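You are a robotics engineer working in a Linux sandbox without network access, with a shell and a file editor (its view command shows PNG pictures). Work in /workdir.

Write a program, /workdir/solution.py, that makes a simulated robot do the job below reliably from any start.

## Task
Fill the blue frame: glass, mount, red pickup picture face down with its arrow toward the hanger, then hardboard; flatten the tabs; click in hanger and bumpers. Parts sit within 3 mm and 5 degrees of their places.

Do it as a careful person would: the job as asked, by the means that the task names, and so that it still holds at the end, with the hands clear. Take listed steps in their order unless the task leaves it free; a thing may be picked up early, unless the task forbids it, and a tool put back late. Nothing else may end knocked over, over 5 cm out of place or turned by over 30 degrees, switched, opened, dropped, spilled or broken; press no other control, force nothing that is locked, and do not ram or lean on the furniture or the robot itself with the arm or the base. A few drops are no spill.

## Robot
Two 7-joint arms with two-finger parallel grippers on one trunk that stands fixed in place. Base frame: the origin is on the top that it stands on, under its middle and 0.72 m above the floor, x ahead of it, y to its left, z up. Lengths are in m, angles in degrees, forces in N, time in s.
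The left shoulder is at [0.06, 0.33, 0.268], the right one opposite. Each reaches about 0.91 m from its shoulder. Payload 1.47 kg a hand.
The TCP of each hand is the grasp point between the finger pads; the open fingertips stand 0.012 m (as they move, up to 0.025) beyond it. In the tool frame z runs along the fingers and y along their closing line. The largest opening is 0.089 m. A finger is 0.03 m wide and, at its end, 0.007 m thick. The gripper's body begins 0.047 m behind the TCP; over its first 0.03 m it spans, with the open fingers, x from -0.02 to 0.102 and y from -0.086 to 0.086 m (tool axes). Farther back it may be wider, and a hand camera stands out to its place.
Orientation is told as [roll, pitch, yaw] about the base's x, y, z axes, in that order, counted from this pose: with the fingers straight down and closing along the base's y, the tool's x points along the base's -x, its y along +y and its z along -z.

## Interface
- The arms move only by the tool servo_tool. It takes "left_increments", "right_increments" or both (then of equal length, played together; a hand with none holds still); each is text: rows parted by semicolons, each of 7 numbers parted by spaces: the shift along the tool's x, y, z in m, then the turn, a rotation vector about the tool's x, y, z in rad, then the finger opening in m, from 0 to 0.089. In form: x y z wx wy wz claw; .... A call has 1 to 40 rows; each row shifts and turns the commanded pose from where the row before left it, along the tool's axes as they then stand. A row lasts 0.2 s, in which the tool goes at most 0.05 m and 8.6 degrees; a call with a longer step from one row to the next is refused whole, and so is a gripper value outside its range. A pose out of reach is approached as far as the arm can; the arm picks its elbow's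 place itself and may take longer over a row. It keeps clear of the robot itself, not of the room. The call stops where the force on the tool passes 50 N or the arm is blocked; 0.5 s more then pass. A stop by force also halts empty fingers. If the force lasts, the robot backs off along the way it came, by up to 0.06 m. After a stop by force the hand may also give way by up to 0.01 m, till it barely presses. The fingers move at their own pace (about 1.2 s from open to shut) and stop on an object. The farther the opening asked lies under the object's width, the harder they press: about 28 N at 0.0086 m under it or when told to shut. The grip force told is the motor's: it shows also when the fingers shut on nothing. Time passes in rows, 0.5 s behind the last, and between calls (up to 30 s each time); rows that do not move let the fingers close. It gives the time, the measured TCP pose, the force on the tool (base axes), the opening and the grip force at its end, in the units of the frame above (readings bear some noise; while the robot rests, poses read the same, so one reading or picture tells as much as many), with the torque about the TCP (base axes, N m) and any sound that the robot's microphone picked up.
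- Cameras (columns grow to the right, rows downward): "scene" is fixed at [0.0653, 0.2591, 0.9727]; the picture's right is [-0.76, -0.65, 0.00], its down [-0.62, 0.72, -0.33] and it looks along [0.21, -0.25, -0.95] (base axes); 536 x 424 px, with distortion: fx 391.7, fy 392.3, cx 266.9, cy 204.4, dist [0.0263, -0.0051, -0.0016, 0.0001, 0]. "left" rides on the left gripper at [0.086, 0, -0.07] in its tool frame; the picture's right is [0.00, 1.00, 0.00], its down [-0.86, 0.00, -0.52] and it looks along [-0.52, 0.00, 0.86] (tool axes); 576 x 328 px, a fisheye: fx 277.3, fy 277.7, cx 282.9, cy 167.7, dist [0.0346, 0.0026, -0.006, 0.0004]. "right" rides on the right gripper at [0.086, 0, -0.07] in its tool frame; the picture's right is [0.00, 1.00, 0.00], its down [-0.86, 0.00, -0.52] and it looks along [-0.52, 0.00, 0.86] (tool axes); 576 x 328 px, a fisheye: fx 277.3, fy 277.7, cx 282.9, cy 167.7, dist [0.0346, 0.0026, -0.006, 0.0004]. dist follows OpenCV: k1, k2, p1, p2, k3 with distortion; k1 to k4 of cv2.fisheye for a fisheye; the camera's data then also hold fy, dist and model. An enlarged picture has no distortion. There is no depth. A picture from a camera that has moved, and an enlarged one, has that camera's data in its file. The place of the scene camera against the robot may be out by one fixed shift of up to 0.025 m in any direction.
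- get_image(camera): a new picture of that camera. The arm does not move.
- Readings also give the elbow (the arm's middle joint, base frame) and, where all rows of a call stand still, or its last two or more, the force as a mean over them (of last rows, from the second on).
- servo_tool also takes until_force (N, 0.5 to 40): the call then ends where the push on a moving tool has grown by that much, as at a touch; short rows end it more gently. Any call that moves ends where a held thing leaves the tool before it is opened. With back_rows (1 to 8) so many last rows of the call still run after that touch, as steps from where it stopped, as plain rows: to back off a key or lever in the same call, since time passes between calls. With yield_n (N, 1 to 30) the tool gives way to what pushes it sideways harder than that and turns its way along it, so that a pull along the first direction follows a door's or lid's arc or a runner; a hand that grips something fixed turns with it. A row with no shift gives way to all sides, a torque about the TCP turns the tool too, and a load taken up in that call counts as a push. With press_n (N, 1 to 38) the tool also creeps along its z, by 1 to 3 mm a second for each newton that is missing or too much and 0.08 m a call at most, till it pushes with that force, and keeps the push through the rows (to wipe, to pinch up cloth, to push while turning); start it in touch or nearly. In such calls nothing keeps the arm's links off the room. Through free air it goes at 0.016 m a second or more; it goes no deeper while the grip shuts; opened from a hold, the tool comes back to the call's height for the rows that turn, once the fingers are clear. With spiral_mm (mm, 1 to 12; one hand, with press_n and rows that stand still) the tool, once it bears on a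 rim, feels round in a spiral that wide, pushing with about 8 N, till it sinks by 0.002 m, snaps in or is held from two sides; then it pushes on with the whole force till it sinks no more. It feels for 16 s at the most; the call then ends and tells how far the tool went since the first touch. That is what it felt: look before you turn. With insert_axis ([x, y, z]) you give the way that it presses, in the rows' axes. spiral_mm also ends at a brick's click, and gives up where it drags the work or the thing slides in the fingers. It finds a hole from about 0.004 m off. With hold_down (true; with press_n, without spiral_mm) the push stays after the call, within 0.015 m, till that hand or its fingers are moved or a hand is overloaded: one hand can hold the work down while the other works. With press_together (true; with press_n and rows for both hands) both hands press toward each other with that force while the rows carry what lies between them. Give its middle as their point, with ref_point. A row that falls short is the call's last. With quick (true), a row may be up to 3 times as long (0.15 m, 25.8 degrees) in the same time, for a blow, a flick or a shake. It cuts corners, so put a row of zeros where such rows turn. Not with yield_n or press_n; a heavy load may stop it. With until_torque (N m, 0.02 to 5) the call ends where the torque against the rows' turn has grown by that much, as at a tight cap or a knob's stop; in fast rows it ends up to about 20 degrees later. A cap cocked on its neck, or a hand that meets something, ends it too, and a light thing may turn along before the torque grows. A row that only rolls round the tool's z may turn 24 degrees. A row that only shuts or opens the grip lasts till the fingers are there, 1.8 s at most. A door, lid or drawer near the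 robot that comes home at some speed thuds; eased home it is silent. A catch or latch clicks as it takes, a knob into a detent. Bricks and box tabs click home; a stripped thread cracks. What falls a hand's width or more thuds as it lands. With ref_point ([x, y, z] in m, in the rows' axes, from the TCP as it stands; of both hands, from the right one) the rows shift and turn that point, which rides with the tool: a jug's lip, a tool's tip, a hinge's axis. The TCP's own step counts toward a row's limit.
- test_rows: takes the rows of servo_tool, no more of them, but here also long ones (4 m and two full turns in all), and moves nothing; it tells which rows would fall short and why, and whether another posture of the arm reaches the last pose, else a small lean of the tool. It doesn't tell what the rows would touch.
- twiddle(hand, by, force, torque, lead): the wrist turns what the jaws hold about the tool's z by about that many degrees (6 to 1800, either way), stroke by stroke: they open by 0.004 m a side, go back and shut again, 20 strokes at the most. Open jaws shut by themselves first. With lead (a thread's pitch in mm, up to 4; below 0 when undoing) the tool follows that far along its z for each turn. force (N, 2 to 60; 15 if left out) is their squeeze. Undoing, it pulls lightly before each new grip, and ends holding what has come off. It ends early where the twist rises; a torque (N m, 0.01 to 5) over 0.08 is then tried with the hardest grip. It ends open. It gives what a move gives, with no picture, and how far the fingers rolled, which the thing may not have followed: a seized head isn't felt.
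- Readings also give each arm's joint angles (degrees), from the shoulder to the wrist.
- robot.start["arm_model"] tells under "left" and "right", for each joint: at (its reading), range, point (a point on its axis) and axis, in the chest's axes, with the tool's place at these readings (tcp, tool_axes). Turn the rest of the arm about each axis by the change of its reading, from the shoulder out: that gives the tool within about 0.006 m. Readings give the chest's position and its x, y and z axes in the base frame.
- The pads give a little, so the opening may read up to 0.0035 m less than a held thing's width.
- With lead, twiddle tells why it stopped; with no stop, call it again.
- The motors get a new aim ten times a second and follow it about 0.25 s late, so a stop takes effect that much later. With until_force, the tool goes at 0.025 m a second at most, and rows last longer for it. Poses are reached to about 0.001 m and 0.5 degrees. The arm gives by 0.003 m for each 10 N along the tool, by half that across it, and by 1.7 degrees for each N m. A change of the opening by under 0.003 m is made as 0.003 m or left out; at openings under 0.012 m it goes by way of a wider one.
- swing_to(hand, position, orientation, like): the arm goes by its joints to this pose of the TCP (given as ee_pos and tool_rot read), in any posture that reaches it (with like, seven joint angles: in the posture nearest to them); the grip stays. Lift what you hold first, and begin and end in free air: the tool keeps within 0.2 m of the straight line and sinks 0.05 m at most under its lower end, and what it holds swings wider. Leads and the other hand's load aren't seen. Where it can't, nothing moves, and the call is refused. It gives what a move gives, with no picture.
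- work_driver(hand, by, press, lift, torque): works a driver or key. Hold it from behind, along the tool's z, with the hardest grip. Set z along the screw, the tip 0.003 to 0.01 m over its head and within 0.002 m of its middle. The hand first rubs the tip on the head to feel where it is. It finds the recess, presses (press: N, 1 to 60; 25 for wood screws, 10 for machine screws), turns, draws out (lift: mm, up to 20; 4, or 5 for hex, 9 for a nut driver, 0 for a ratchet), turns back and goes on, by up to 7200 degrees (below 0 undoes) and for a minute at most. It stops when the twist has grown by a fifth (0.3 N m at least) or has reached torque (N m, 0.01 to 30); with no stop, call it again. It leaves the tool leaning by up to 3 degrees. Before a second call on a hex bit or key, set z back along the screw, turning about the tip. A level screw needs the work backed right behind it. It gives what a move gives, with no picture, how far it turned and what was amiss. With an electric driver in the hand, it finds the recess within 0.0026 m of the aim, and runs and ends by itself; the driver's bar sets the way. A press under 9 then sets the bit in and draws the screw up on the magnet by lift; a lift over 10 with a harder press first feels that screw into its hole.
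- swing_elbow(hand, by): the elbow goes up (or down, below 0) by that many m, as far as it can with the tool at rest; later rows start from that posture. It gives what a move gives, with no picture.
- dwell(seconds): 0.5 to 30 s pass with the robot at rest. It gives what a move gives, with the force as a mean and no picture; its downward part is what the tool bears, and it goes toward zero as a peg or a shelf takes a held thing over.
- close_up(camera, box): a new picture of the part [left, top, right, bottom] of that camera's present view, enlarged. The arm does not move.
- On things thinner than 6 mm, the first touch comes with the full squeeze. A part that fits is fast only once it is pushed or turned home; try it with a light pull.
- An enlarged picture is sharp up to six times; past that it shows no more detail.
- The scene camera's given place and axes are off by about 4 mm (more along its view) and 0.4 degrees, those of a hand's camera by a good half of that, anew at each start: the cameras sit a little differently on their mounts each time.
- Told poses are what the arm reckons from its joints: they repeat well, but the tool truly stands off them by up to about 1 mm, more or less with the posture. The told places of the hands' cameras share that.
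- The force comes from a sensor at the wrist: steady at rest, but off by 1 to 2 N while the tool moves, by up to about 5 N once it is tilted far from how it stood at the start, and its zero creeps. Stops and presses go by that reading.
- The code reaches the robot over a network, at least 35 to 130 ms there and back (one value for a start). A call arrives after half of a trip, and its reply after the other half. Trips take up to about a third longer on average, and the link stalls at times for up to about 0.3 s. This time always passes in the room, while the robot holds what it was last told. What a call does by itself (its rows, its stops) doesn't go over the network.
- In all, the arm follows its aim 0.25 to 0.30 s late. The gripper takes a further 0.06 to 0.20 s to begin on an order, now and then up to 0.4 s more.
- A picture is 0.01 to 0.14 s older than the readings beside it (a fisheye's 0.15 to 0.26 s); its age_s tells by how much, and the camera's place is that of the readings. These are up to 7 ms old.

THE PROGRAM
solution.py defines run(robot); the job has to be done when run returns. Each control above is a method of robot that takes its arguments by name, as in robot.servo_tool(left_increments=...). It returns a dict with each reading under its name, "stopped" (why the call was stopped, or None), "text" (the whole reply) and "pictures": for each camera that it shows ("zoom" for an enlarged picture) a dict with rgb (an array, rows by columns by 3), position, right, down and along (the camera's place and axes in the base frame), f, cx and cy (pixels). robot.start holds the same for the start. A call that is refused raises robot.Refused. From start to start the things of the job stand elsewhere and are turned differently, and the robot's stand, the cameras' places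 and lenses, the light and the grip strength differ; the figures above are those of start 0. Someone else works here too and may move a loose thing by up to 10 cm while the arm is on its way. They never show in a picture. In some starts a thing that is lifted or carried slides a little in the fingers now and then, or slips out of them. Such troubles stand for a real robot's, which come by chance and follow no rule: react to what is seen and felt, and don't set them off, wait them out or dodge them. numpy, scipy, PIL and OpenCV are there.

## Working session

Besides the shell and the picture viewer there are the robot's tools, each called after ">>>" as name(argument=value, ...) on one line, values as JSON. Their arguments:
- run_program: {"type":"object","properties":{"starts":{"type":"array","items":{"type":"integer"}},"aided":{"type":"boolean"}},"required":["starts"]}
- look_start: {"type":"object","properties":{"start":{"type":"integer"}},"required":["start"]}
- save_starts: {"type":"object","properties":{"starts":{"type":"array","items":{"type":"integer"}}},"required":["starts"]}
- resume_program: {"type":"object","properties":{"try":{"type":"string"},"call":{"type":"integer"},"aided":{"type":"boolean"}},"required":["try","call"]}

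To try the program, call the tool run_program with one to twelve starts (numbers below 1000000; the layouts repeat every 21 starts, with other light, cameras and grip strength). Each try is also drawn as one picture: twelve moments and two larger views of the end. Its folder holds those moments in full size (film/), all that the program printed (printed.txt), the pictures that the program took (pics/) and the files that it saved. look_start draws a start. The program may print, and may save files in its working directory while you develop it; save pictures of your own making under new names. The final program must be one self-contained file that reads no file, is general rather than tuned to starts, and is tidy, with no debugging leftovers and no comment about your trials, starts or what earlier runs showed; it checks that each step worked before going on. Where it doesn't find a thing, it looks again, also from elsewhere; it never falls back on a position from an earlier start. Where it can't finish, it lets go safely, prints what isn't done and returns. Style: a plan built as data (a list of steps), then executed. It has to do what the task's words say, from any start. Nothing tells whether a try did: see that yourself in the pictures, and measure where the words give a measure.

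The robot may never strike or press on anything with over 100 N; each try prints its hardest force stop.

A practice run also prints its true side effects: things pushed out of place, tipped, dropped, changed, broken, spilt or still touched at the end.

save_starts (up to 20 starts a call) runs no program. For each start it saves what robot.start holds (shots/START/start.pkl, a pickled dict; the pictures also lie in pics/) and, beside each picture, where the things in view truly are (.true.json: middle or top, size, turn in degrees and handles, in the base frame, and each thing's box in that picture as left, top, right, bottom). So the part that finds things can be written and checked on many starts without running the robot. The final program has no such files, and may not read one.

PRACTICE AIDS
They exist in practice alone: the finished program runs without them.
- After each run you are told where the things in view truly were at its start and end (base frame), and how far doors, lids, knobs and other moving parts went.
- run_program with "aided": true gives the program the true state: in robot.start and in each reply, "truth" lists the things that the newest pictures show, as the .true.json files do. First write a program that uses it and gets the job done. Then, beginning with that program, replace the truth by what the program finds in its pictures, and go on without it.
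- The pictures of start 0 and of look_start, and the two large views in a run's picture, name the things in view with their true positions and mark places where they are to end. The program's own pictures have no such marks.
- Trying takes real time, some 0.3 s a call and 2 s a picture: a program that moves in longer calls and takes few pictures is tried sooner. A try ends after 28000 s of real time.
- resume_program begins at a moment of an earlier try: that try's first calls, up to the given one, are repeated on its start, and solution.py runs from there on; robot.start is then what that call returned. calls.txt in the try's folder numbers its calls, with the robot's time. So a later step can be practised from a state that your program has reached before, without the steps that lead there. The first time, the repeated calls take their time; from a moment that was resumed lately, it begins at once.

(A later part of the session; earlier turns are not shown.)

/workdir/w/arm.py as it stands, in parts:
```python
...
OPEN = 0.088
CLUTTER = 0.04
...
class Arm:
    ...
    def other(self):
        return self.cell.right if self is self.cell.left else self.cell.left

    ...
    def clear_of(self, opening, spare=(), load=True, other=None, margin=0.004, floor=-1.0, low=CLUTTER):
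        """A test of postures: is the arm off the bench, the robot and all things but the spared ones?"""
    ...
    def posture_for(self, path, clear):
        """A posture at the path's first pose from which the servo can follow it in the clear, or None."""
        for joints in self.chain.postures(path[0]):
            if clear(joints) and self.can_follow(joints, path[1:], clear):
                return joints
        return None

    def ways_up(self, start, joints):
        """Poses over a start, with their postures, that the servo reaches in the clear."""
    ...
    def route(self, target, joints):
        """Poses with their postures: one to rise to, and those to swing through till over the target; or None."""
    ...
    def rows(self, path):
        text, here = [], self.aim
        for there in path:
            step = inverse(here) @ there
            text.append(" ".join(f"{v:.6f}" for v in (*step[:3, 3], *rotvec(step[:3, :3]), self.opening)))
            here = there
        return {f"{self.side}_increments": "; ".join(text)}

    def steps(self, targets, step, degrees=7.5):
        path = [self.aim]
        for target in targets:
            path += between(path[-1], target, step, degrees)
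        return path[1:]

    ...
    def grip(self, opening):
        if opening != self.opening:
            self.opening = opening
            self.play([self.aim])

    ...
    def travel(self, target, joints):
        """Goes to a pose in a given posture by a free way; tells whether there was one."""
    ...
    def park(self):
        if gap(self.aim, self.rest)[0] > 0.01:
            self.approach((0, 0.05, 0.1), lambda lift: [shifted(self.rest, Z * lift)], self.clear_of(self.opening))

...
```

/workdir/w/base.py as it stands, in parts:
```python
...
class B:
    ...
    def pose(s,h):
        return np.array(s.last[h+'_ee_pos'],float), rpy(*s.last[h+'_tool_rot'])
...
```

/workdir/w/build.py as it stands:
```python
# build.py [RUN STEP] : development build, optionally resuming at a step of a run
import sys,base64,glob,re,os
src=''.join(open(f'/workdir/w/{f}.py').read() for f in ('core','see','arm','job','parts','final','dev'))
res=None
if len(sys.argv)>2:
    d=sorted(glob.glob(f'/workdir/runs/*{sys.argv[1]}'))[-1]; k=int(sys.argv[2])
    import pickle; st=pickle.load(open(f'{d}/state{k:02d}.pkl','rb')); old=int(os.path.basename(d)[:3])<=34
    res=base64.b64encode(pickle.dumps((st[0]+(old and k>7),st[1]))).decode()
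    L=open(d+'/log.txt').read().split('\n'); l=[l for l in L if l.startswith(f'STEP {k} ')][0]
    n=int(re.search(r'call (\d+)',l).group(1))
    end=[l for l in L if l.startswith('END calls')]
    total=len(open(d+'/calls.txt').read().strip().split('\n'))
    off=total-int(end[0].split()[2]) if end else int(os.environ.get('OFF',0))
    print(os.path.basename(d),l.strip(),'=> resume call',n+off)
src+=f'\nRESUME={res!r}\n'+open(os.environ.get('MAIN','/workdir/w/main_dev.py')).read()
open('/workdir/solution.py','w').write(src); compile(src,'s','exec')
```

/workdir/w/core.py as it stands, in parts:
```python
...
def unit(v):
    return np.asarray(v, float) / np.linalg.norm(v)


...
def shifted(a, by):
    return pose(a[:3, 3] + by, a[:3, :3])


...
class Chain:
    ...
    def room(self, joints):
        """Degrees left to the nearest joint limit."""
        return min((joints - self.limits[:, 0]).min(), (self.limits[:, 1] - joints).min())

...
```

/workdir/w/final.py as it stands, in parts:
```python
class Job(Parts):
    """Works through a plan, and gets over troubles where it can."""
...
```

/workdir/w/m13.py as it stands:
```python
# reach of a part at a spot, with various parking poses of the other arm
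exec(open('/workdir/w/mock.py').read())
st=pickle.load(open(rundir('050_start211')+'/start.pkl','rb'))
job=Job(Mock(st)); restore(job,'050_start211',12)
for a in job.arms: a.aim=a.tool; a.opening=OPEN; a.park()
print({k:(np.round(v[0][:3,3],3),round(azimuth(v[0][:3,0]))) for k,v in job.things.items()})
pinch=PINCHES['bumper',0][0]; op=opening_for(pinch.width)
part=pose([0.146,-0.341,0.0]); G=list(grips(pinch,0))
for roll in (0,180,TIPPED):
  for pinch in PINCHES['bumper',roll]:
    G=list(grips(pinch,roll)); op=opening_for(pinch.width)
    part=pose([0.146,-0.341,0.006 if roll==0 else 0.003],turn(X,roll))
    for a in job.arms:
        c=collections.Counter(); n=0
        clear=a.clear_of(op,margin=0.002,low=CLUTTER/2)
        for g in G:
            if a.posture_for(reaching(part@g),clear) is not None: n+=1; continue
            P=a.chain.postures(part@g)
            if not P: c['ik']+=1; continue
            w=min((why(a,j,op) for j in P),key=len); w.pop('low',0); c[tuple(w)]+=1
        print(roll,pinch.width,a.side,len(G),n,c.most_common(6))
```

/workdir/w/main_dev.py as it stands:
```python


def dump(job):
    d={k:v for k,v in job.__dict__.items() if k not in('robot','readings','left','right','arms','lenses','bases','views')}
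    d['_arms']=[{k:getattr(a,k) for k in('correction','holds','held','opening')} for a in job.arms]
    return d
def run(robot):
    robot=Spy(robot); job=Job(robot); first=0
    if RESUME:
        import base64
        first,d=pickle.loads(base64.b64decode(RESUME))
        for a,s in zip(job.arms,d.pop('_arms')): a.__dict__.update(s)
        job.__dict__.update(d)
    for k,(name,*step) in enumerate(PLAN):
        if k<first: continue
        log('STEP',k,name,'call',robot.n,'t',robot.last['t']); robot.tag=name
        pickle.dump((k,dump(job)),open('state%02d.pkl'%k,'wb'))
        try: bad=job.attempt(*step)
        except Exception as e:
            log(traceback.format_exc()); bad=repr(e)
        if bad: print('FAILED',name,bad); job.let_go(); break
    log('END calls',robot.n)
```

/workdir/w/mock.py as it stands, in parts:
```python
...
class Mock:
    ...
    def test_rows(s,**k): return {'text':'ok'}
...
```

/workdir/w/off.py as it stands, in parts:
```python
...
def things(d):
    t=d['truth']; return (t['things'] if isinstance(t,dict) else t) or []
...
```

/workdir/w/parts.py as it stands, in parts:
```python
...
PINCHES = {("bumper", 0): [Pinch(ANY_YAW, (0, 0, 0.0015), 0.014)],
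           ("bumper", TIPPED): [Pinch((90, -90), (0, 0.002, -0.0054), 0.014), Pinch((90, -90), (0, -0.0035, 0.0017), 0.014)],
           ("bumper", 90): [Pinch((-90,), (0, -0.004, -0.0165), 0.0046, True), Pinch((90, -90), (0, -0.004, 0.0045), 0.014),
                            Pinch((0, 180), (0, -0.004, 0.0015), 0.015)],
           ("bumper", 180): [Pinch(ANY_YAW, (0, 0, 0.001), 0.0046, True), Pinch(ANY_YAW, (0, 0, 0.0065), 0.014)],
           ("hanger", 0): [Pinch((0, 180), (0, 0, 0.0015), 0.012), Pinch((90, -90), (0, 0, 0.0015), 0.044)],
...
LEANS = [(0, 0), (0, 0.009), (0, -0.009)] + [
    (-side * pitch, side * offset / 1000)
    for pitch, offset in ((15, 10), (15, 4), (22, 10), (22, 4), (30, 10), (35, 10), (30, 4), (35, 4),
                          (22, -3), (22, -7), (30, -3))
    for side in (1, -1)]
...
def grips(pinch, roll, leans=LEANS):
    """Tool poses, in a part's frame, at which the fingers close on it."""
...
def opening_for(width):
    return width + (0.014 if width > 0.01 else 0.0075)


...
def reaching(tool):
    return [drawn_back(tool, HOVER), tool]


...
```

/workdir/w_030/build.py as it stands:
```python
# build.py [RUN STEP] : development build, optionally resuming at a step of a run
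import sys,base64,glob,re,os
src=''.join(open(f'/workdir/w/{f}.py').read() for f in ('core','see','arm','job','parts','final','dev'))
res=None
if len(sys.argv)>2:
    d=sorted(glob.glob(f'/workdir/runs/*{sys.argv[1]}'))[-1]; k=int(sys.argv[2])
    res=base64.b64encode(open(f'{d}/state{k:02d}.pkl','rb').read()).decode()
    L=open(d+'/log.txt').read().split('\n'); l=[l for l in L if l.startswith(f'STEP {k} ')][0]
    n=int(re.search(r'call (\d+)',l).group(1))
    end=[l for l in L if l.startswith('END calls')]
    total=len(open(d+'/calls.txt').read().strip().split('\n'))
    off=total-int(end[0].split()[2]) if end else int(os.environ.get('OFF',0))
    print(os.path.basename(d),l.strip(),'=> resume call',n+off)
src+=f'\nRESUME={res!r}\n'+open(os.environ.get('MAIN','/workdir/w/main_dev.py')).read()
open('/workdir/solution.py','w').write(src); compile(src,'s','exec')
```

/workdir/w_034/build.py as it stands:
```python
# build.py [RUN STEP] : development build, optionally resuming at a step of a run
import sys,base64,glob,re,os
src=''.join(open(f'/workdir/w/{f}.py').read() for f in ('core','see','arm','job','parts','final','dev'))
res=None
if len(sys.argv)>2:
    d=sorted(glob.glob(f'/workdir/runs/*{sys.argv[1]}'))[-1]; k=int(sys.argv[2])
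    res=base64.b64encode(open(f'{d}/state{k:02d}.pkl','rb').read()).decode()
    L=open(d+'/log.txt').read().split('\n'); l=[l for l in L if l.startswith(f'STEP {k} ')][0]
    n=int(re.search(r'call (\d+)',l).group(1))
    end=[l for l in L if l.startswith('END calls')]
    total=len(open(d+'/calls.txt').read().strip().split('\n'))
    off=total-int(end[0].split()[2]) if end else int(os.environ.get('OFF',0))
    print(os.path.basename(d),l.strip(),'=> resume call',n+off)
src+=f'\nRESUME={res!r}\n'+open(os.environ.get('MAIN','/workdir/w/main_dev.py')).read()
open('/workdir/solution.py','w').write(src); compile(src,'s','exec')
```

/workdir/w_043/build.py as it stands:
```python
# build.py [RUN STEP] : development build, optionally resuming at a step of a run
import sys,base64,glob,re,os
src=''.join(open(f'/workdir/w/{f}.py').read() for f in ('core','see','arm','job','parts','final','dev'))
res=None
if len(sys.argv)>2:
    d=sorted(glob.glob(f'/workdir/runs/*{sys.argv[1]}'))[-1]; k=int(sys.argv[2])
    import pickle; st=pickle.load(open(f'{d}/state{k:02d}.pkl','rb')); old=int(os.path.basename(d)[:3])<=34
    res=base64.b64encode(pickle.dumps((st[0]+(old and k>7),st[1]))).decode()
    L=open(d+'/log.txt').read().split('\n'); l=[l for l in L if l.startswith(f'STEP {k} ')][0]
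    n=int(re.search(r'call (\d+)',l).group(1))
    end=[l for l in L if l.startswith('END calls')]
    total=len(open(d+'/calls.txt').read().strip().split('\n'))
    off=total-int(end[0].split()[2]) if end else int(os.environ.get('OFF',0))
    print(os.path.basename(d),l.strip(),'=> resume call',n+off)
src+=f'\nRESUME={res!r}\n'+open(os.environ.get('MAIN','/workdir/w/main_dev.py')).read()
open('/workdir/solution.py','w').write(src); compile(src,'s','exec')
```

View /workdir/runs/049_start211/film.png

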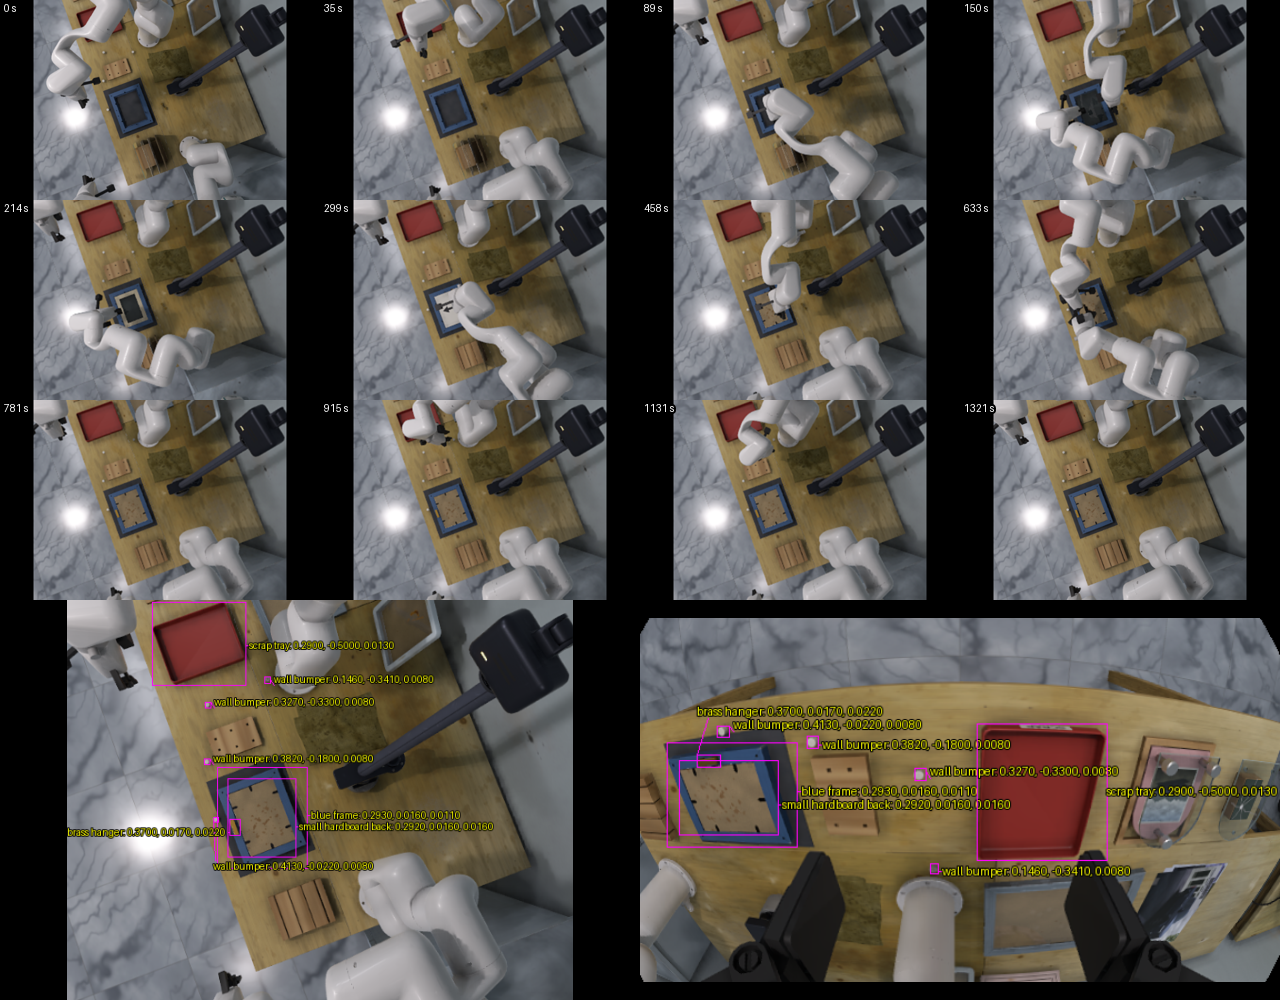

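```bash
cd /workdir && wc -l runs/049_start211/calls.txt; sed -n '375,470p' runs/049_start211/calls.txt | cut -c1-150; cat >> w/m13.py <<'E'
pinch=PINCHES['bumper',0][0]; op=opening_for(pinch.width); G=list(grips(pinch,0)); part=pose([0.146,-0.341,0.006])
del job.things['loose bumper 0']
for a in job.arms:
    a.grip(op); clear=a.clear_of(op,margin=0.002,low=CLUTTER/2)
    for k,g in enumerate(G):
        j=a.posture_for(reaching(part@g),clear)
        if j is not None:
            r=a.route(reaching(part@g)[0],j); far=a.clear_of(a.opening, margin=0.012, floor=CLUTTER)
            print(a.side,k,np.round(j),r is not None and len(r),[(far(o[1]),round(a.chain.room(o[1]))) for o in a.ways_up(reaching(part@g)[0],j)])
E
python w/m13.py | tail -28
```

```text
809 runs/049_start211/calls.txt
375 641.5 s close_up
376 641.9 s close_up
377 642.8 s servo_tool
378 644.9 s servo_tool
379 645.8 s servo_tool
380 646.6 s servo_tool
381 647.4 s servo_tool
382 649.1 s servo_tool
383 651.1 s servo_tool
384 652.8 s servo_tool
385 654.2 s servo_tool
386 655.4 s servo_tool
387 656.4 s swing_to
388 656.5 s test_rows
389 657.3 s servo_tool
390 659.1 s servo_tool
391 660.4 s servo_tool
392 661.4 s servo_tool
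393 662.5 s servo_tool
394 663.3 s servo_tool
395 664.2 s servo_tool
396 665.2 s servo_tool
397 666.0 s servo_tool
398 666.9 s servo_tool
399 668.3 s servo_tool
400 670.4 s servo_tool
401 672.7 s swing_to
402 672.8 s test_rows
403 673.8 s servo_tool
404 674.2 s close_up
405 676.2 s swing_to
406 676.3 s test_rows
407 677.3 s servo_tool
408 677.6 s close_up
409 682.1 s swing_to
410 682.2 s test_rows
411 683.4 s servo_tool
412 683.8 s close_up
413 687.6 s servo_tool
414 692.4 s swing_to
415 692.5 s test_rows
416 693.5 s servo_tool
417 693.6 s test_rows
418 694.0 s close_up
419 697.9 s servo_tool
420 699.1 s servo_tool
421 700.6 s servo_tool
422 702.0 s servo_tool
423 704.1 s swing_to
424 706.8 s swing_to
425 707.1 s close_up
426 711.2 s swing_to
427 711.6 s close_up
428 714.5 s swing_to
429 715.0 s close_up
430 718.1 s swing_to
431 718.4 s close_up
432 722.2 s swing_to
433 722.7 s close_up
434 725.3 s swing_to
435 725.6 s close_up
436 728.2 s swing_to
437 728.6 s close_up
438 732.6 s swing_to
439 735.0 s swing_to
440 735.3 s close_up
441 738.1 s swing_to
442 738.5 s close_up
443 741.6 s swing_to
444 741.9 s close_up
445 745.8 s swing_to
446 746.1 s close_up
447 748.7 s swing_to
448 749.0 s close_up
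449 751.6 s swing_to
450 751.9 s close_up
451 757.8 s servo_tool
452 761.8 s swing_to
453 762.2 s close_up
454 764.0 s swing_to
455 764.0 s test_rows
456 765.1 s servo_tool
457 765.4 s close_up
458 769.9 s swing_to
459 770.0 s test_rows
460 771.9 s servo_tool
461 772.2 s close_up
462 775.5 s servo_tool
463 780.6 s swing_to
464 782.3 s servo_tool
465 785.6 s servo_tool
466 789.5 s swing_to
467 789.6 s test_rows
468 790.6 s servo_tool
469 790.7 s test_rows
470 792.1 s servo_tool
52 0.014 right 2 0 [('ik', 2)]
52 0.014 left 34 0 [('ik', 14), (('bases', 'partner'), 12), (('body', 'bases', 'partner'), 6), (('bases',), 2)]
52 0.014 right 34 0 [('ik', 34)]
left 228 [64. 61. 20. 53.  4. 74. 74.] 2 [(np.True_, 56), (np.False_, 53), (np.True_, 74), (np.True_, 80), (np.True_, 81)]
left 372 [71. 67.  0. 42. 28. 83. 64.] 2 [(np.True_, 45), (np.True_, 42), (np.True_, 67), (np.True_, 75), (np.True_, 77)]
left 420 [68. 75.  0. 29. 32. 91. 65.] 2 [(np.False_, 32), (np.True_, 51), (np.True_, 63), (np.True_, 71), (np.True_, 74)]
left 421 [69. 55.  0. 66. 38. 69. 67.] 2 [(np.False_, 63), (np.True_, 67), (np.True_, 64), (np.False_, 54), (np.True_, 90)]
left 468 [73. 60.  0. 52. 22. 76. 67.] 2 [(np.True_, 55), (np.False_, 52), (np.True_, 72), (np.True_, 79), (np.True_, 81)]
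left 469 [74. 51.  0. 69. 25. 63. 77.] 2 [(np.True_, 67), (np.False_, 70), (np.True_, 36), (np.True_, 90), (np.True_, 91)]
left 470 [75. 45.  0. 81. 28. 52. 88.] 2 [(np.True_, 73), (np.False_, 77), (np.False_, 65), (np.True_, 84), (np.True_, 84)]
left 516 [73. 61.  0. 51. 22. 76. 66.] 2 [(np.True_, 54), (np.True_, 51), (np.True_, 72), (np.True_, 79), (np.True_, 80)]
left 517 [73. 51.  0. 69. 25. 63. 76.] 2 [(np.True_, 67), (np.False_, 70), (np.True_, 36), (np.True_, 90), (np.True_, 91)]
left 518 [74. 45.  0. 81. 28. 52. 87.] 2 [(np.True_, 73), (np.False_, 77), (np.True_, 65), (np.True_, 84), (np.True_, 84)]
left 564 [70. 68.  0. 40. 28. 84. 64.] 2 [(np.True_, 43), (np.True_, 40), (np.True_, 66), (np.True_, 74), (np.True_, 76)]
left 565 [70. 53.  0. 67. 33. 66. 70.] 2 [(np.True_, 65), (np.True_, 68), (np.True_, 65), (np.False_, 53), (np.True_, 90)]
left 566 [72. 45.  0. 83. 38. 52. 78.] 2 [(np.True_, 73), (np.True_, 77), (np.False_, 81), (np.False_, 39), (np.True_, 82)]
right 371 [-12. -28.   0. 171.   2.  66.   2.] 2 [(np.True_, 10), (np.True_, 13), (np.True_, 19), (np.True_, 31), (np.True_, 49)]
right 372 [ -3. -28.   0. 171.  -2.  66.  -2.] 2 [(np.True_, 10), (np.True_, 13), (np.True_, 19), (np.True_, 31), (np.True_, 49)]
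right 418 [-22. -20.   0. 168.   5.  67.   5.] 2 [(np.False_, 13), (np.True_, 16), (np.True_, 22), (np.True_, 32), (np.True_, 49)]
right 419 [-12. -19.   0. 167.   2.  67.   2.] 2 [(np.False_, 14), (np.True_, 17), (np.True_, 22), (np.True_, 33), (np.True_, 50)]
right 420 [ -3. -19.   0. 167.  -2.  67.  -2.] 2 [(np.False_, 14), (np.True_, 17), (np.True_, 22), (np.True_, 33), (np.True_, 50)]
right 421 [  7. -20.   0. 168.  -5.  67.  -5.] 2 [(np.False_, 13), (np.True_, 16), (np.True_, 22), (np.True_, 32), (np.True_, 49)]
right 561 [-48. -30.  20. 172.  17.  68.   1.] 2 [(np.True_, 9), (np.True_, 12), (np.True_, 18), (np.True_, 30), (np.True_, 48)]
right 562 [-22. -27.   0. 171.   5.  65.   5.] 2 [(np.True_, 10), (np.True_, 13), (np.True_, 19), (np.True_, 31), (np.True_, 48)]
right 563 [-12. -26.   0. 170.   2.  65.   2.] 2 [(np.True_, 11), (np.True_, 13), (np.True_, 20), (np.True_, 31), (np.True_, 49)]
right 564 [ -3. -26.   0. 170.  -2.  65.  -2.] 2 [(np.True_, 11), (np.True_, 13), (np.True_, 20), (np.True_, 31), (np.True_, 49)]
right 565 [  7. -27.   0. 171.  -5.  65.  -5.] 2 [(np.True_, 10), (np.True_, 13), (np.True_, 19), (np.True_, 31), (np.True_, 48)]
right 566 [ 33. -30. -20. 172. -17.  68.  -1.] 2 [(np.True_, 9), (np.True_, 12), (np.True_, 18), (np.True_, 30), (np.True_, 48)]
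```

```bash
cd /workdir && sed -n '460,560p' runs/049_start211/calls.txt | awk '{printf "%s:%s:%s ", $1,$2,substr($4,1,5)}'; echo; cat w/dev.py; ls runs/049_start211/pics | tail -5; ls runs/049_start211/pics | wc -l
```

```text
460:771.9:servo 461:772.2:close 462:775.5:servo 463:780.6:swing 464:782.3:servo 465:785.6:servo 466:789.5:swing 467:789.6:test_ 468:790.6:servo 469:790.7:test_ 470:792.1:servo 471:793.1:swing 472:793.2:test_ 473:794.2:servo 474:794.3:test_ 475:795.6:swing 476:795.7:test_ 477:796.7:servo 478:796.8:test_ 479:798.9:swing 480:800.2:servo 481:806.9:swing 482:807.0:test_ 483:809.1:servo 484:809.2:test_ 485:810.8:servo 486:813.2:swing 487:817.2:swing 488:817.3:test_ 489:818.4:servo 490:818.5:test_ 491:819.9:servo 492:820.9:swing 493:821.0:test_ 494:822.0:servo 495:822.1:test_ 496:823.3:swing 497:823.4:test_ 498:824.4:servo 499:824.5:test_ 500:826.7:swing 501:830.1:swing 502:830.4:close 503:834.5:swing 504:834.9:close 505:837.7:swing 506:838.0:close 507:841.1:swing 508:841.5:close 509:845.3:swing 510:845.7:close 511:848.2:swing 512:848.6:close 513:851.2:swing 514:851.5:close 515:855.6:swing 516:857.9:swing 517:858.2:close 518:861.0:swing 519:861.4:close 520:864.5:swing 521:865.0:close 522:868.8:swing 523:869.1:close 524:871.7:swing 525:872.0:close 526:874.6:swing 527:875.0:close 528:880.9:servo 529:884.9:swing 530:885.3:close 531:887.1:swing 532:887.2:test_ 533:888.2:servo 534:888.6:close 535:893.2:swing 536:893.3:test_ 537:895.3:servo 538:895.7:close 539:899.2:servo 540:904.3:swing 541:905.6:servo 542:908.9:servo 543:912.9:swing 544:913.0:test_ 545:914.0:servo 546:914.1:test_ 547:915.3:swing 548:915.4:test_ 549:916.4:servo 550:916.5:test_ 551:918.7:swing 552:919.9:servo 553:925.7:swing 554:925.8:test_ 555:927.2:servo 556:927.3:test_ 557:929.8:servo 558:932.9:swing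 559:937.2:swing 560:937.3:test_ 


ARM_MODEL = {'left': {'at': [61.67, -30.41, -24.45, 125.7, -12.21, 82.55, -138.11], 'range': [[-175.0, 175.0], [-116.0, 118.0], [-175.0, 175.0], [-3.0, 181.0], [-175.0, 175.0], [-95.0, 178.0], [-175.0, 175.0]], 'point': [[0.06, 0.33, 0.0], [0.06, 0.33, 0.0], [-0.0104, 0.4605, 0.2527], [0.0283, 0.4346, 0.2769], [0.2995, 0.2136, 0.3078], [0.2995, 0.2136, 0.3078], [0.3562, 0.1629, 0.2109]], 'axis': [[0.0, 0.0, -1.0], [0.8802, 0.4745, 0.0], [0.2402, -0.4455, -0.8625], [0.6319, 0.7462, -0.2095], [-0.7386, 0.6617, 0.1291], [0.6673, 0.7448, 0.0002], [-0.0005, 0.0002, 1.0]], 'slides': [False, False, False, False, False, False, False], 'tcp': [0.3562, 0.1628, 0.0611], 'tool_axes': [[-1.0, -0.0005, -0.0005], [-0.0005, 1.0, -0.0002], [0.0005, -0.0002, -1.0]]}, 'right': {'at': [63.31, -22.95, -24.49, 122.5, -9.52, 78.78, -137.59], 'range': [[-175.0, 175.0], [-116.0, 118.0], [-175.0, 175.0], [-3.0, 181.0], [-175.0, 175.0], [-95.0, 178.0], [-175.0, 175.0]], 'point': [[0.06, -0.33, 0.0], [0.06, -0.33, 0.0], [0.0087, -0.4321, 0.2698], [0.0479, -0.4025, 0.2885], [0.3154, -0.1753, 0.2965], [0.3154, -0.1753, 0.2965], [0.3715, -0.1241, 0.1994]], 'axis': [[0.0, 0.0, 1.0], [-0.8935, 0.4491, 0.0], [-0.1751, -0.3484, 0.9208], [-0.6417, 0.7497, 0.1616], [0.7238, 0.6617, -0.1954], [-0.6748, 0.738, -0.0006], [-0.0002, -0.001, -1.0]], 'slides': [False, False, False, False, False, False, False], 'tcp': [0.3715, -0.1242, 0.0496], 'tool_axes': [[-1.0, -0.0005, 0.0002], [-0.0005, 1.0, -0.001], [-0.0002, -0.001, -1.0]]}}
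import pickle,os,traceback,functools
np.set_printoptions(precision=2, suppress=True, linewidth=200)
LOG=open('log.txt','w',buffering=1)
def log(*a): print(*a,file=LOG)
def six(T): return np.r_[T[:3,3]*1000,np.degrees(rotvec(T[:3,:3]))]
class Spy:
    def __init__(s, robot, verbose=True):
        s.r=robot; s.start=dict(robot.start); s.Refused=robot.Refused; s.n=0; s.last=robot.start; s.truth=robot.start.get('truth'); s.verbose=verbose; s.tag=''
        s.start.setdefault('arm_model',ARM_MODEL)
        if 'left' not in (s.start.get('pictures') or {}) or 'right' not in s.start['pictures']:
            s.start['pictures']={h:robot.get_image(camera=h)['pictures'][h] for h in('left','right')}; s.n=2
        pickle.dump(s.start,open('start.pkl','wb'))
    def __getattr__(s,name):
        f=getattr(s.r,name)
        def call(**kw):
            try: r=f(**kw)
            except s.Refused as e:
                log('REFUSED',name,{k:v for k,v in kw.items() if 'incre' not in k},str(e)[:300]); raise
            s.n+=1
            if 'truth' in r: s.truth=r['truth']
            if 'left_ee_pos' in r:
                s.last=r
                if s.verbose:
                  for h in ('left','right'):
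                    if h+'_increments' in kw or kw.get('hand')==h or (name=='dwell'):
                        extra={k:v for k,v in kw.items() if 'incre' not in k and k not in('hand','position','orientation','like')}
                        odd={k:v for k,v in r.items() if k not in('stopped','text','t','truth','pictures','stops so far') and not k.startswith(('left','right','chest','stopped in'))}
                        st=r['stopped'] or ''
                        if 'as much as was asked' in st: st='TOUCH'
                        log('#%d %.0f %s %s'%(s.n,r['t'],name[:2],h[0]),np.array(r[h+'_ee_pos'])*1000,np.round(r[h+'_tool_rot']).astype(int),'F',np.array(r[h+'_contact_force']),'w',round(r[h+'_grip_width']*1000,1),'q',np.round(r[h+'_joint angles']).astype(int),extra or '',st,odd or '')
            if name=='test_rows' and 'fall short' in r['text']: log('#%d'%s.n,'TEST',r['text'][r['text'].find('('):][:150])
            if name in('get_image','close_up'):
                p=list(r['pictures'].values())[0]
                pickle.dump(dict(pic=p,tag=s.tag,camera=kw['camera'],read={k:v for k,v in s.last.items() if k not in('pictures','truth')},truth=r.get('truth')),open('p%03d.pkl'%s.n,'wb'))
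                if s.verbose: log('#%d'%s.n,'pic',kw['camera'],kw.get('box',''),s.tag)
            return r
        return call
    def true(s,name):
        if not s.truth: return []
        t=s.truth['things'] if isinstance(s.truth,dict) else s.truth
        return [x for x in t if name in x['name']]
    def say(s,*names):
        for n in names:
            for x in s.true(n): log('   TRUE',x['name'],x['centre'],x.get('yaw'),x.get('tilt'),x.get('foot_top_z'),x.get('now',''))
828_zoom.png
832_zoom.json
832_zoom.png
836_zoom.json
836_zoom.png
268
```

```bash
cd /workdir && cat w/x5.py; cat > w/x7.py <<'E'

def run(robot):
    import base64
    robot=Spy(robot); job=Job(robot)
    first,d=pickle.loads(base64.b64decode(RESUME))
    for a,s in zip(job.arms,d.pop('_arms')): a.__dict__.update(s); a.opening=min(OPEN,a.width)
    job.__dict__.update(d); del job.things['loose bumper 0']
    pinch=PINCHES['bumper',0][0]; op=opening_for(pinch.width); G=list(grips(pinch,0)); part=pose([0.146,-0.341,0.0065])
    for a,ks in ((job.right,(420,372)),(job.left,(228,469))):
        a.other.park(); a.grip(op)
        for k in ks:
            j=a.posture_for(reaching(part@G[k]),a.clear_of(op,margin=0.002,low=CLUTTER/2))
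            log('OPTION',a.side,k,LEANS[k//24] if k//24<len(LEANS) else 0,j is not None and a.travel(reaching(part@G[k])[0],j))
            for out in (0,0.002,0.004,0.006,0.008,0.012,0.016):
                t=robot.r.test_rows(**a.rows(a.steps([shifted(part@G[k],unit([.086,-.011,0])*out)],0.005)))['text']
                log(out,t[:420])
                if 'fall short' not in t: break
E
MAIN=w/x7.py python w/build.py 050_start211 12
```

```text
def run(robot):
    import base64
    robot=Spy(robot); job=Job(robot)
    first,d=pickle.loads(base64.b64decode(RESUME))
    for a,s in zip(job.arms,d.pop('_arms')): a.__dict__.update(s)
    job.__dict__.update(d)
    print(job.attempt(Job.flatten_tabs))
050_start211 STEP 12 click in the bumper 1 call 388 t 658.4 => resume call 388
```

>>> resume_program(try="049_start211", call=461)

```text
start 211: the program ran to its end; ended at 791 s after 35 calls; force stops 0; side effects: none; picture: runs/052_start211/film.png
truly, at the start (base frame, m): blue frame middle [0.291, 0.015, 0.011], turned 90.0 degrees; glass pane middle [0.332, 0.285, 0.069], turned 90.0 degrees; window mount middle [0.294, 0.285, 0.069], turned 90.0 degrees; red pickup picture middle [0.256, 0.285, 0.069], turned 90.0 degrees; small hardboard back middle [0.218, 0.285, 0.069], turned 90.0 degrees; wall bumper middle [0.413, -0.022, 0.008], turned -126.0 degrees; wall bumper middle [0.174, -0.276, 0.008], turned 2.0 degrees; wall bumper middle [0.327, -0.33, 0.008], turned -96.0 degrees; wall bumper middle [0.382, -0.18, 0.008], turned -19.0 degrees; brass hanger middle [0.117, 0.066, 0.006], turned 112.0 degrees; near left steel tab middle [0.359, -0.035, 0.026], turned to 100.0 degrees (shut 0.0, open 100.0); near right steel tab middle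 [0.359, 0.065, 0.026], turned to 100.0 degrees (shut 0.0, open 100.0); far left steel tab middle [0.224, -0.036, 0.026], turned to 100.0 degrees (shut 0.0, open 100.0); right steel tab middle [0.291, 0.108, 0.026], turned to 100.0 degrees (shut 0.0, open 100.0); far right steel tab middle [0.223, 0.064, 0.026], turned to 100.0 degrees (shut 0.0, open 100.0)
truly, at the end (base frame, m): blue frame middle [0.293, 0.016, 0.011], turned 91.0 degrees; small hardboard back middle [0.292, 0.016, 0.016], turned 91.0 degrees; wall bumper middle [0.413, -0.022, 0.008], turned -126.0 degrees; wall bumper middle [0.146, -0.341, 0.008], turned 16.0 degrees; wall bumper middle [0.327, -0.33, 0.008], turned -96.0 degrees; wall bumper middle [0.382, -0.18, 0.008], turned -19.0 degrees; brass hanger middle [0.37, 0.017, 0.022], turned -89.0 degrees; scrap tray middle [0.29, -0.5, 0.013], turned 90.0 degrees; rag middle [0.005, -0.14, 0.002], its own corners [[0.096, -0.243, 0.001], [0.115, -0.214, 0.003], [-0.101, -0.205, 0.004], [-0.112, -0.21, 0.001]], 50% lying open; spotted backing board middle [-0.005, -0.6, 0.005], turned -87.0 degrees; large picture frame middle [-0.005, -0.6, 0.008], turned -87.0 degrees; grey frame glass middle [-0.005, -0.6, 0.007], turned -87.0 degrees
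truly, parts that move: near left steel tab turns from 0 (shut) to 100 (open) degrees: 100 at the start, -0 to 100 on the way, -0 at the end; near right steel tab turns from 0 (shut) to 100 (open) degrees: 100 at the start, -0 to 100 on the way, -0 at the end; far left steel tab turns from 0 (shut) to 100 (open) degrees: 100 at the start, -0 to 100 on the way, -0 at the end; right steel tab turns from 0 (shut) to 100 (open) degrees: 100 at the start, -0 to 100 on the way, -0 at the end; far right steel tab turns from 0 (shut) to 100 (open) degrees: 100 at the start, -0 to 100 on the way, -0 at the end
```

```bash
cd /workdir && cut -c1-460 runs/052_start211/log.txt; ls runs/052_start211/pics | tail -4
```

```text
#3 774 se r [ 190.  -298.1   92.9] [ 0 30 45] F [ 0.2 -0.2 -0.6] w 27.6 q [ 24 -31   5 169  -7  71 166]   
#4 779 sw r [ 183.  -341.   108.1] [   0  -35 -180] F [ 0.   0.  -0.5] w 27.6 q [ -2 -27   0 164  -2  78  -2]   
#6 780 se r [ 182.7 -340.8   67.6] [   0  -35 -180] F [-0.1 -0.2 -0.2] w 27.6 q [ -2 -19   0 167  -2  67  -2]   
OPTION right 420 (-35, 0.004) True
0 right hand would fall short: row 5, 6, 7, 8, 9 (row 5: the arm would meet the robot's body; short by 0.004 m and 0.0 degrees; no clear posture reaches the last pose from here)
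0.002 right hand would fall short: row 6, 7, 8, 9 (row 6: the arm would meet the robot's body; short by 0.005 m and 0.0 degrees; no clear posture reaches the last pose from here; it does with the tool turned by [9.0, -11.0, -6.0] degrees about the base axes)
0.004 right hand would fall short: row 6, 7, 8, 9 (row 6: the arm would meet the robot's body; short by 0.004 m and 0.0 degrees; another posture of the arm reaches the last pose)
0.006 every row is in reach
#7 781 sw r [ 177.3 -340.8  110.5] [   0  -30 -180] F [ 0.1 -0.1 -0.7] w 27.6 q [ -2 -36   0 168  -2  78  -2]   
#9 783 se r [ 177.7 -340.7   70.6] [   0  -30 -180] F [-0.1 -0.1 -0.4] w 27.6 q [ -2 -28   0 171  -2  66  -2]   
OPTION right 372 (-30, 0.004) True
0 right hand would fall short: row 4, 5, 6, 7, 8, 9 (row 4: the arm would meet the robot's body; short by 0.004 m and 0.0 degrees; no clear posture reaches the last pose from here)
0.002 right hand would fall short: row 5, 6, 7, 8, 9 (row 5: the arm would meet the robot's body; short by 0.005 m and 0.0 degrees; no clear posture reaches the last pose from here)
0.004 right hand would fall short: row 5, 6, 7, 8, 9 (row 5: the arm would meet the robot's body; short by 0.005 m and 0.0 degrees; no clear posture reaches the last pose from here; it does with the tool turned by [9.0, -11.0, -5.0] degrees about the base axes)
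0.006 right hand would fall short: row 6, 7, 8, 9 (row 6: the arm would meet the robot's body; short by 0.005 m and 0.0 degrees; another posture of the arm reaches the last pose)
0.008 every row is in reach
#10 785 sw r [ 429.9 -379.7  330.5] [  0   0 180] F [ 0.  -0.1 -0.4] w 27.6 q [ -6 -21  -2 121   0  80  -7]   
#11 786 se l [430.2 379.7 329.9] [   0    0 -180] F [ 0.6 -0.3 -0.6] w 28.3 q [ -7 -20  -1 121   0  80  -7]   
#12 789 sw l [ 166.8 -341.4   76.1] [  0 -22 180] F [ 0.5 -0.6 -0.5] w 28.3 q [65 60 18 53  6 74 73]   
OPTION left 228 (-22, 0.004) True
0 left hand would fall short: row 2, 3, 4, 5, 6, 7, 8, 9 (row 2: the arm would meet the robot's body; short by 0.005 m and 0.0 degrees; no clear posture reaches the last pose from here)
0.002 left hand would fall short: row 2, 3, 4, 5, 6, 7, 8, 9 (row 2: the arm would meet the robot's body; short by 0.005 m and 0.0 degrees; no clear posture reaches the last pose from here)
0.004 left hand would fall short: row 2, 3, 4, 5, 6, 7, 8, 9 (row 2: the arm would meet the robot's body; short by 0.005 m and 0.0 degrees; no clear posture reaches the last pose from here)
0.006 left hand would fall short: row 2, 3, 4, 5, 6, 7, 8, 9 (row 2: the arm would meet the robot's body; short by 0.005 m and 0.0 degrees; no clear posture reaches the last pose from here)
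0.008 left hand would fall short: row 2, 3, 4, 5, 6, 7, 8, 9 (row 2: the arm would meet the robot's body; short by 0.004 m and 0.0 degrees; no clear posture reaches the last pose from here)
0.012 left hand would fall short: row 3, 4, 5, 6, 7, 8, 9 (row 3: the arm would meet the robot's body; short by 0.005 m and 0.0 degrees; another posture of the arm reaches the last pose)
0.016 every row is in reach
REFUSED swing_to {'hand': 'left', 'position': [0.17410191040767772, -0.333470115800491, 0.07199989057048038], 'orientation': [0.0, -22.000000000000007, -165.0], 'like': [73.59309553916796, 51.18266487129705, 0.0, 68.68173091790277, 24.846454169070512, 63.0197491708999, 76.62647671596642]} it found no way there; nothing moved
OPTION left 469 (-22, -0.003) False
0 left hand would fall short: row 2, 3, 4, 5, 6, 7, 8, 9, 10 (row 2: the arm would meet the robot's body; short by 0.005 m and 1.0 degrees; no clear posture reaches the last pose from here)
0.002 left hand would fall short: row 2, 3, 4, 5, 6, 7, 8, 9, 10 (row 2: the arm would meet the robot's body; short by 0.005 m and 1.0 degrees; no clear posture reaches the last pose from here)
0.004 left hand would fall short: row 2, 3, 4, 5, 6, 7, 8, 9, 10 (row 2: the arm would meet the robot's body; short by 0.005 m and 1.0 degrees; no clear posture reaches the last pose from here)
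0.006 left hand would fall short: row 2, 3, 4, 5, 6, 7, 8, 9, 10 (row 2: the arm would meet the robot's body; short by 0.004 m and 1.0 degrees; another posture of the arm reaches the last pose)
0.008 left hand would fall short: row 4, 5, 6, 7, 8, 9, 10 (row 4: the arm would meet the robot's body; short by 0.005 m and 1.0 degrees; another posture of the arm reaches the last pose)
0.012 every row is in reach
511_left.json
511_left.png
512_right.json
512_right.png
```

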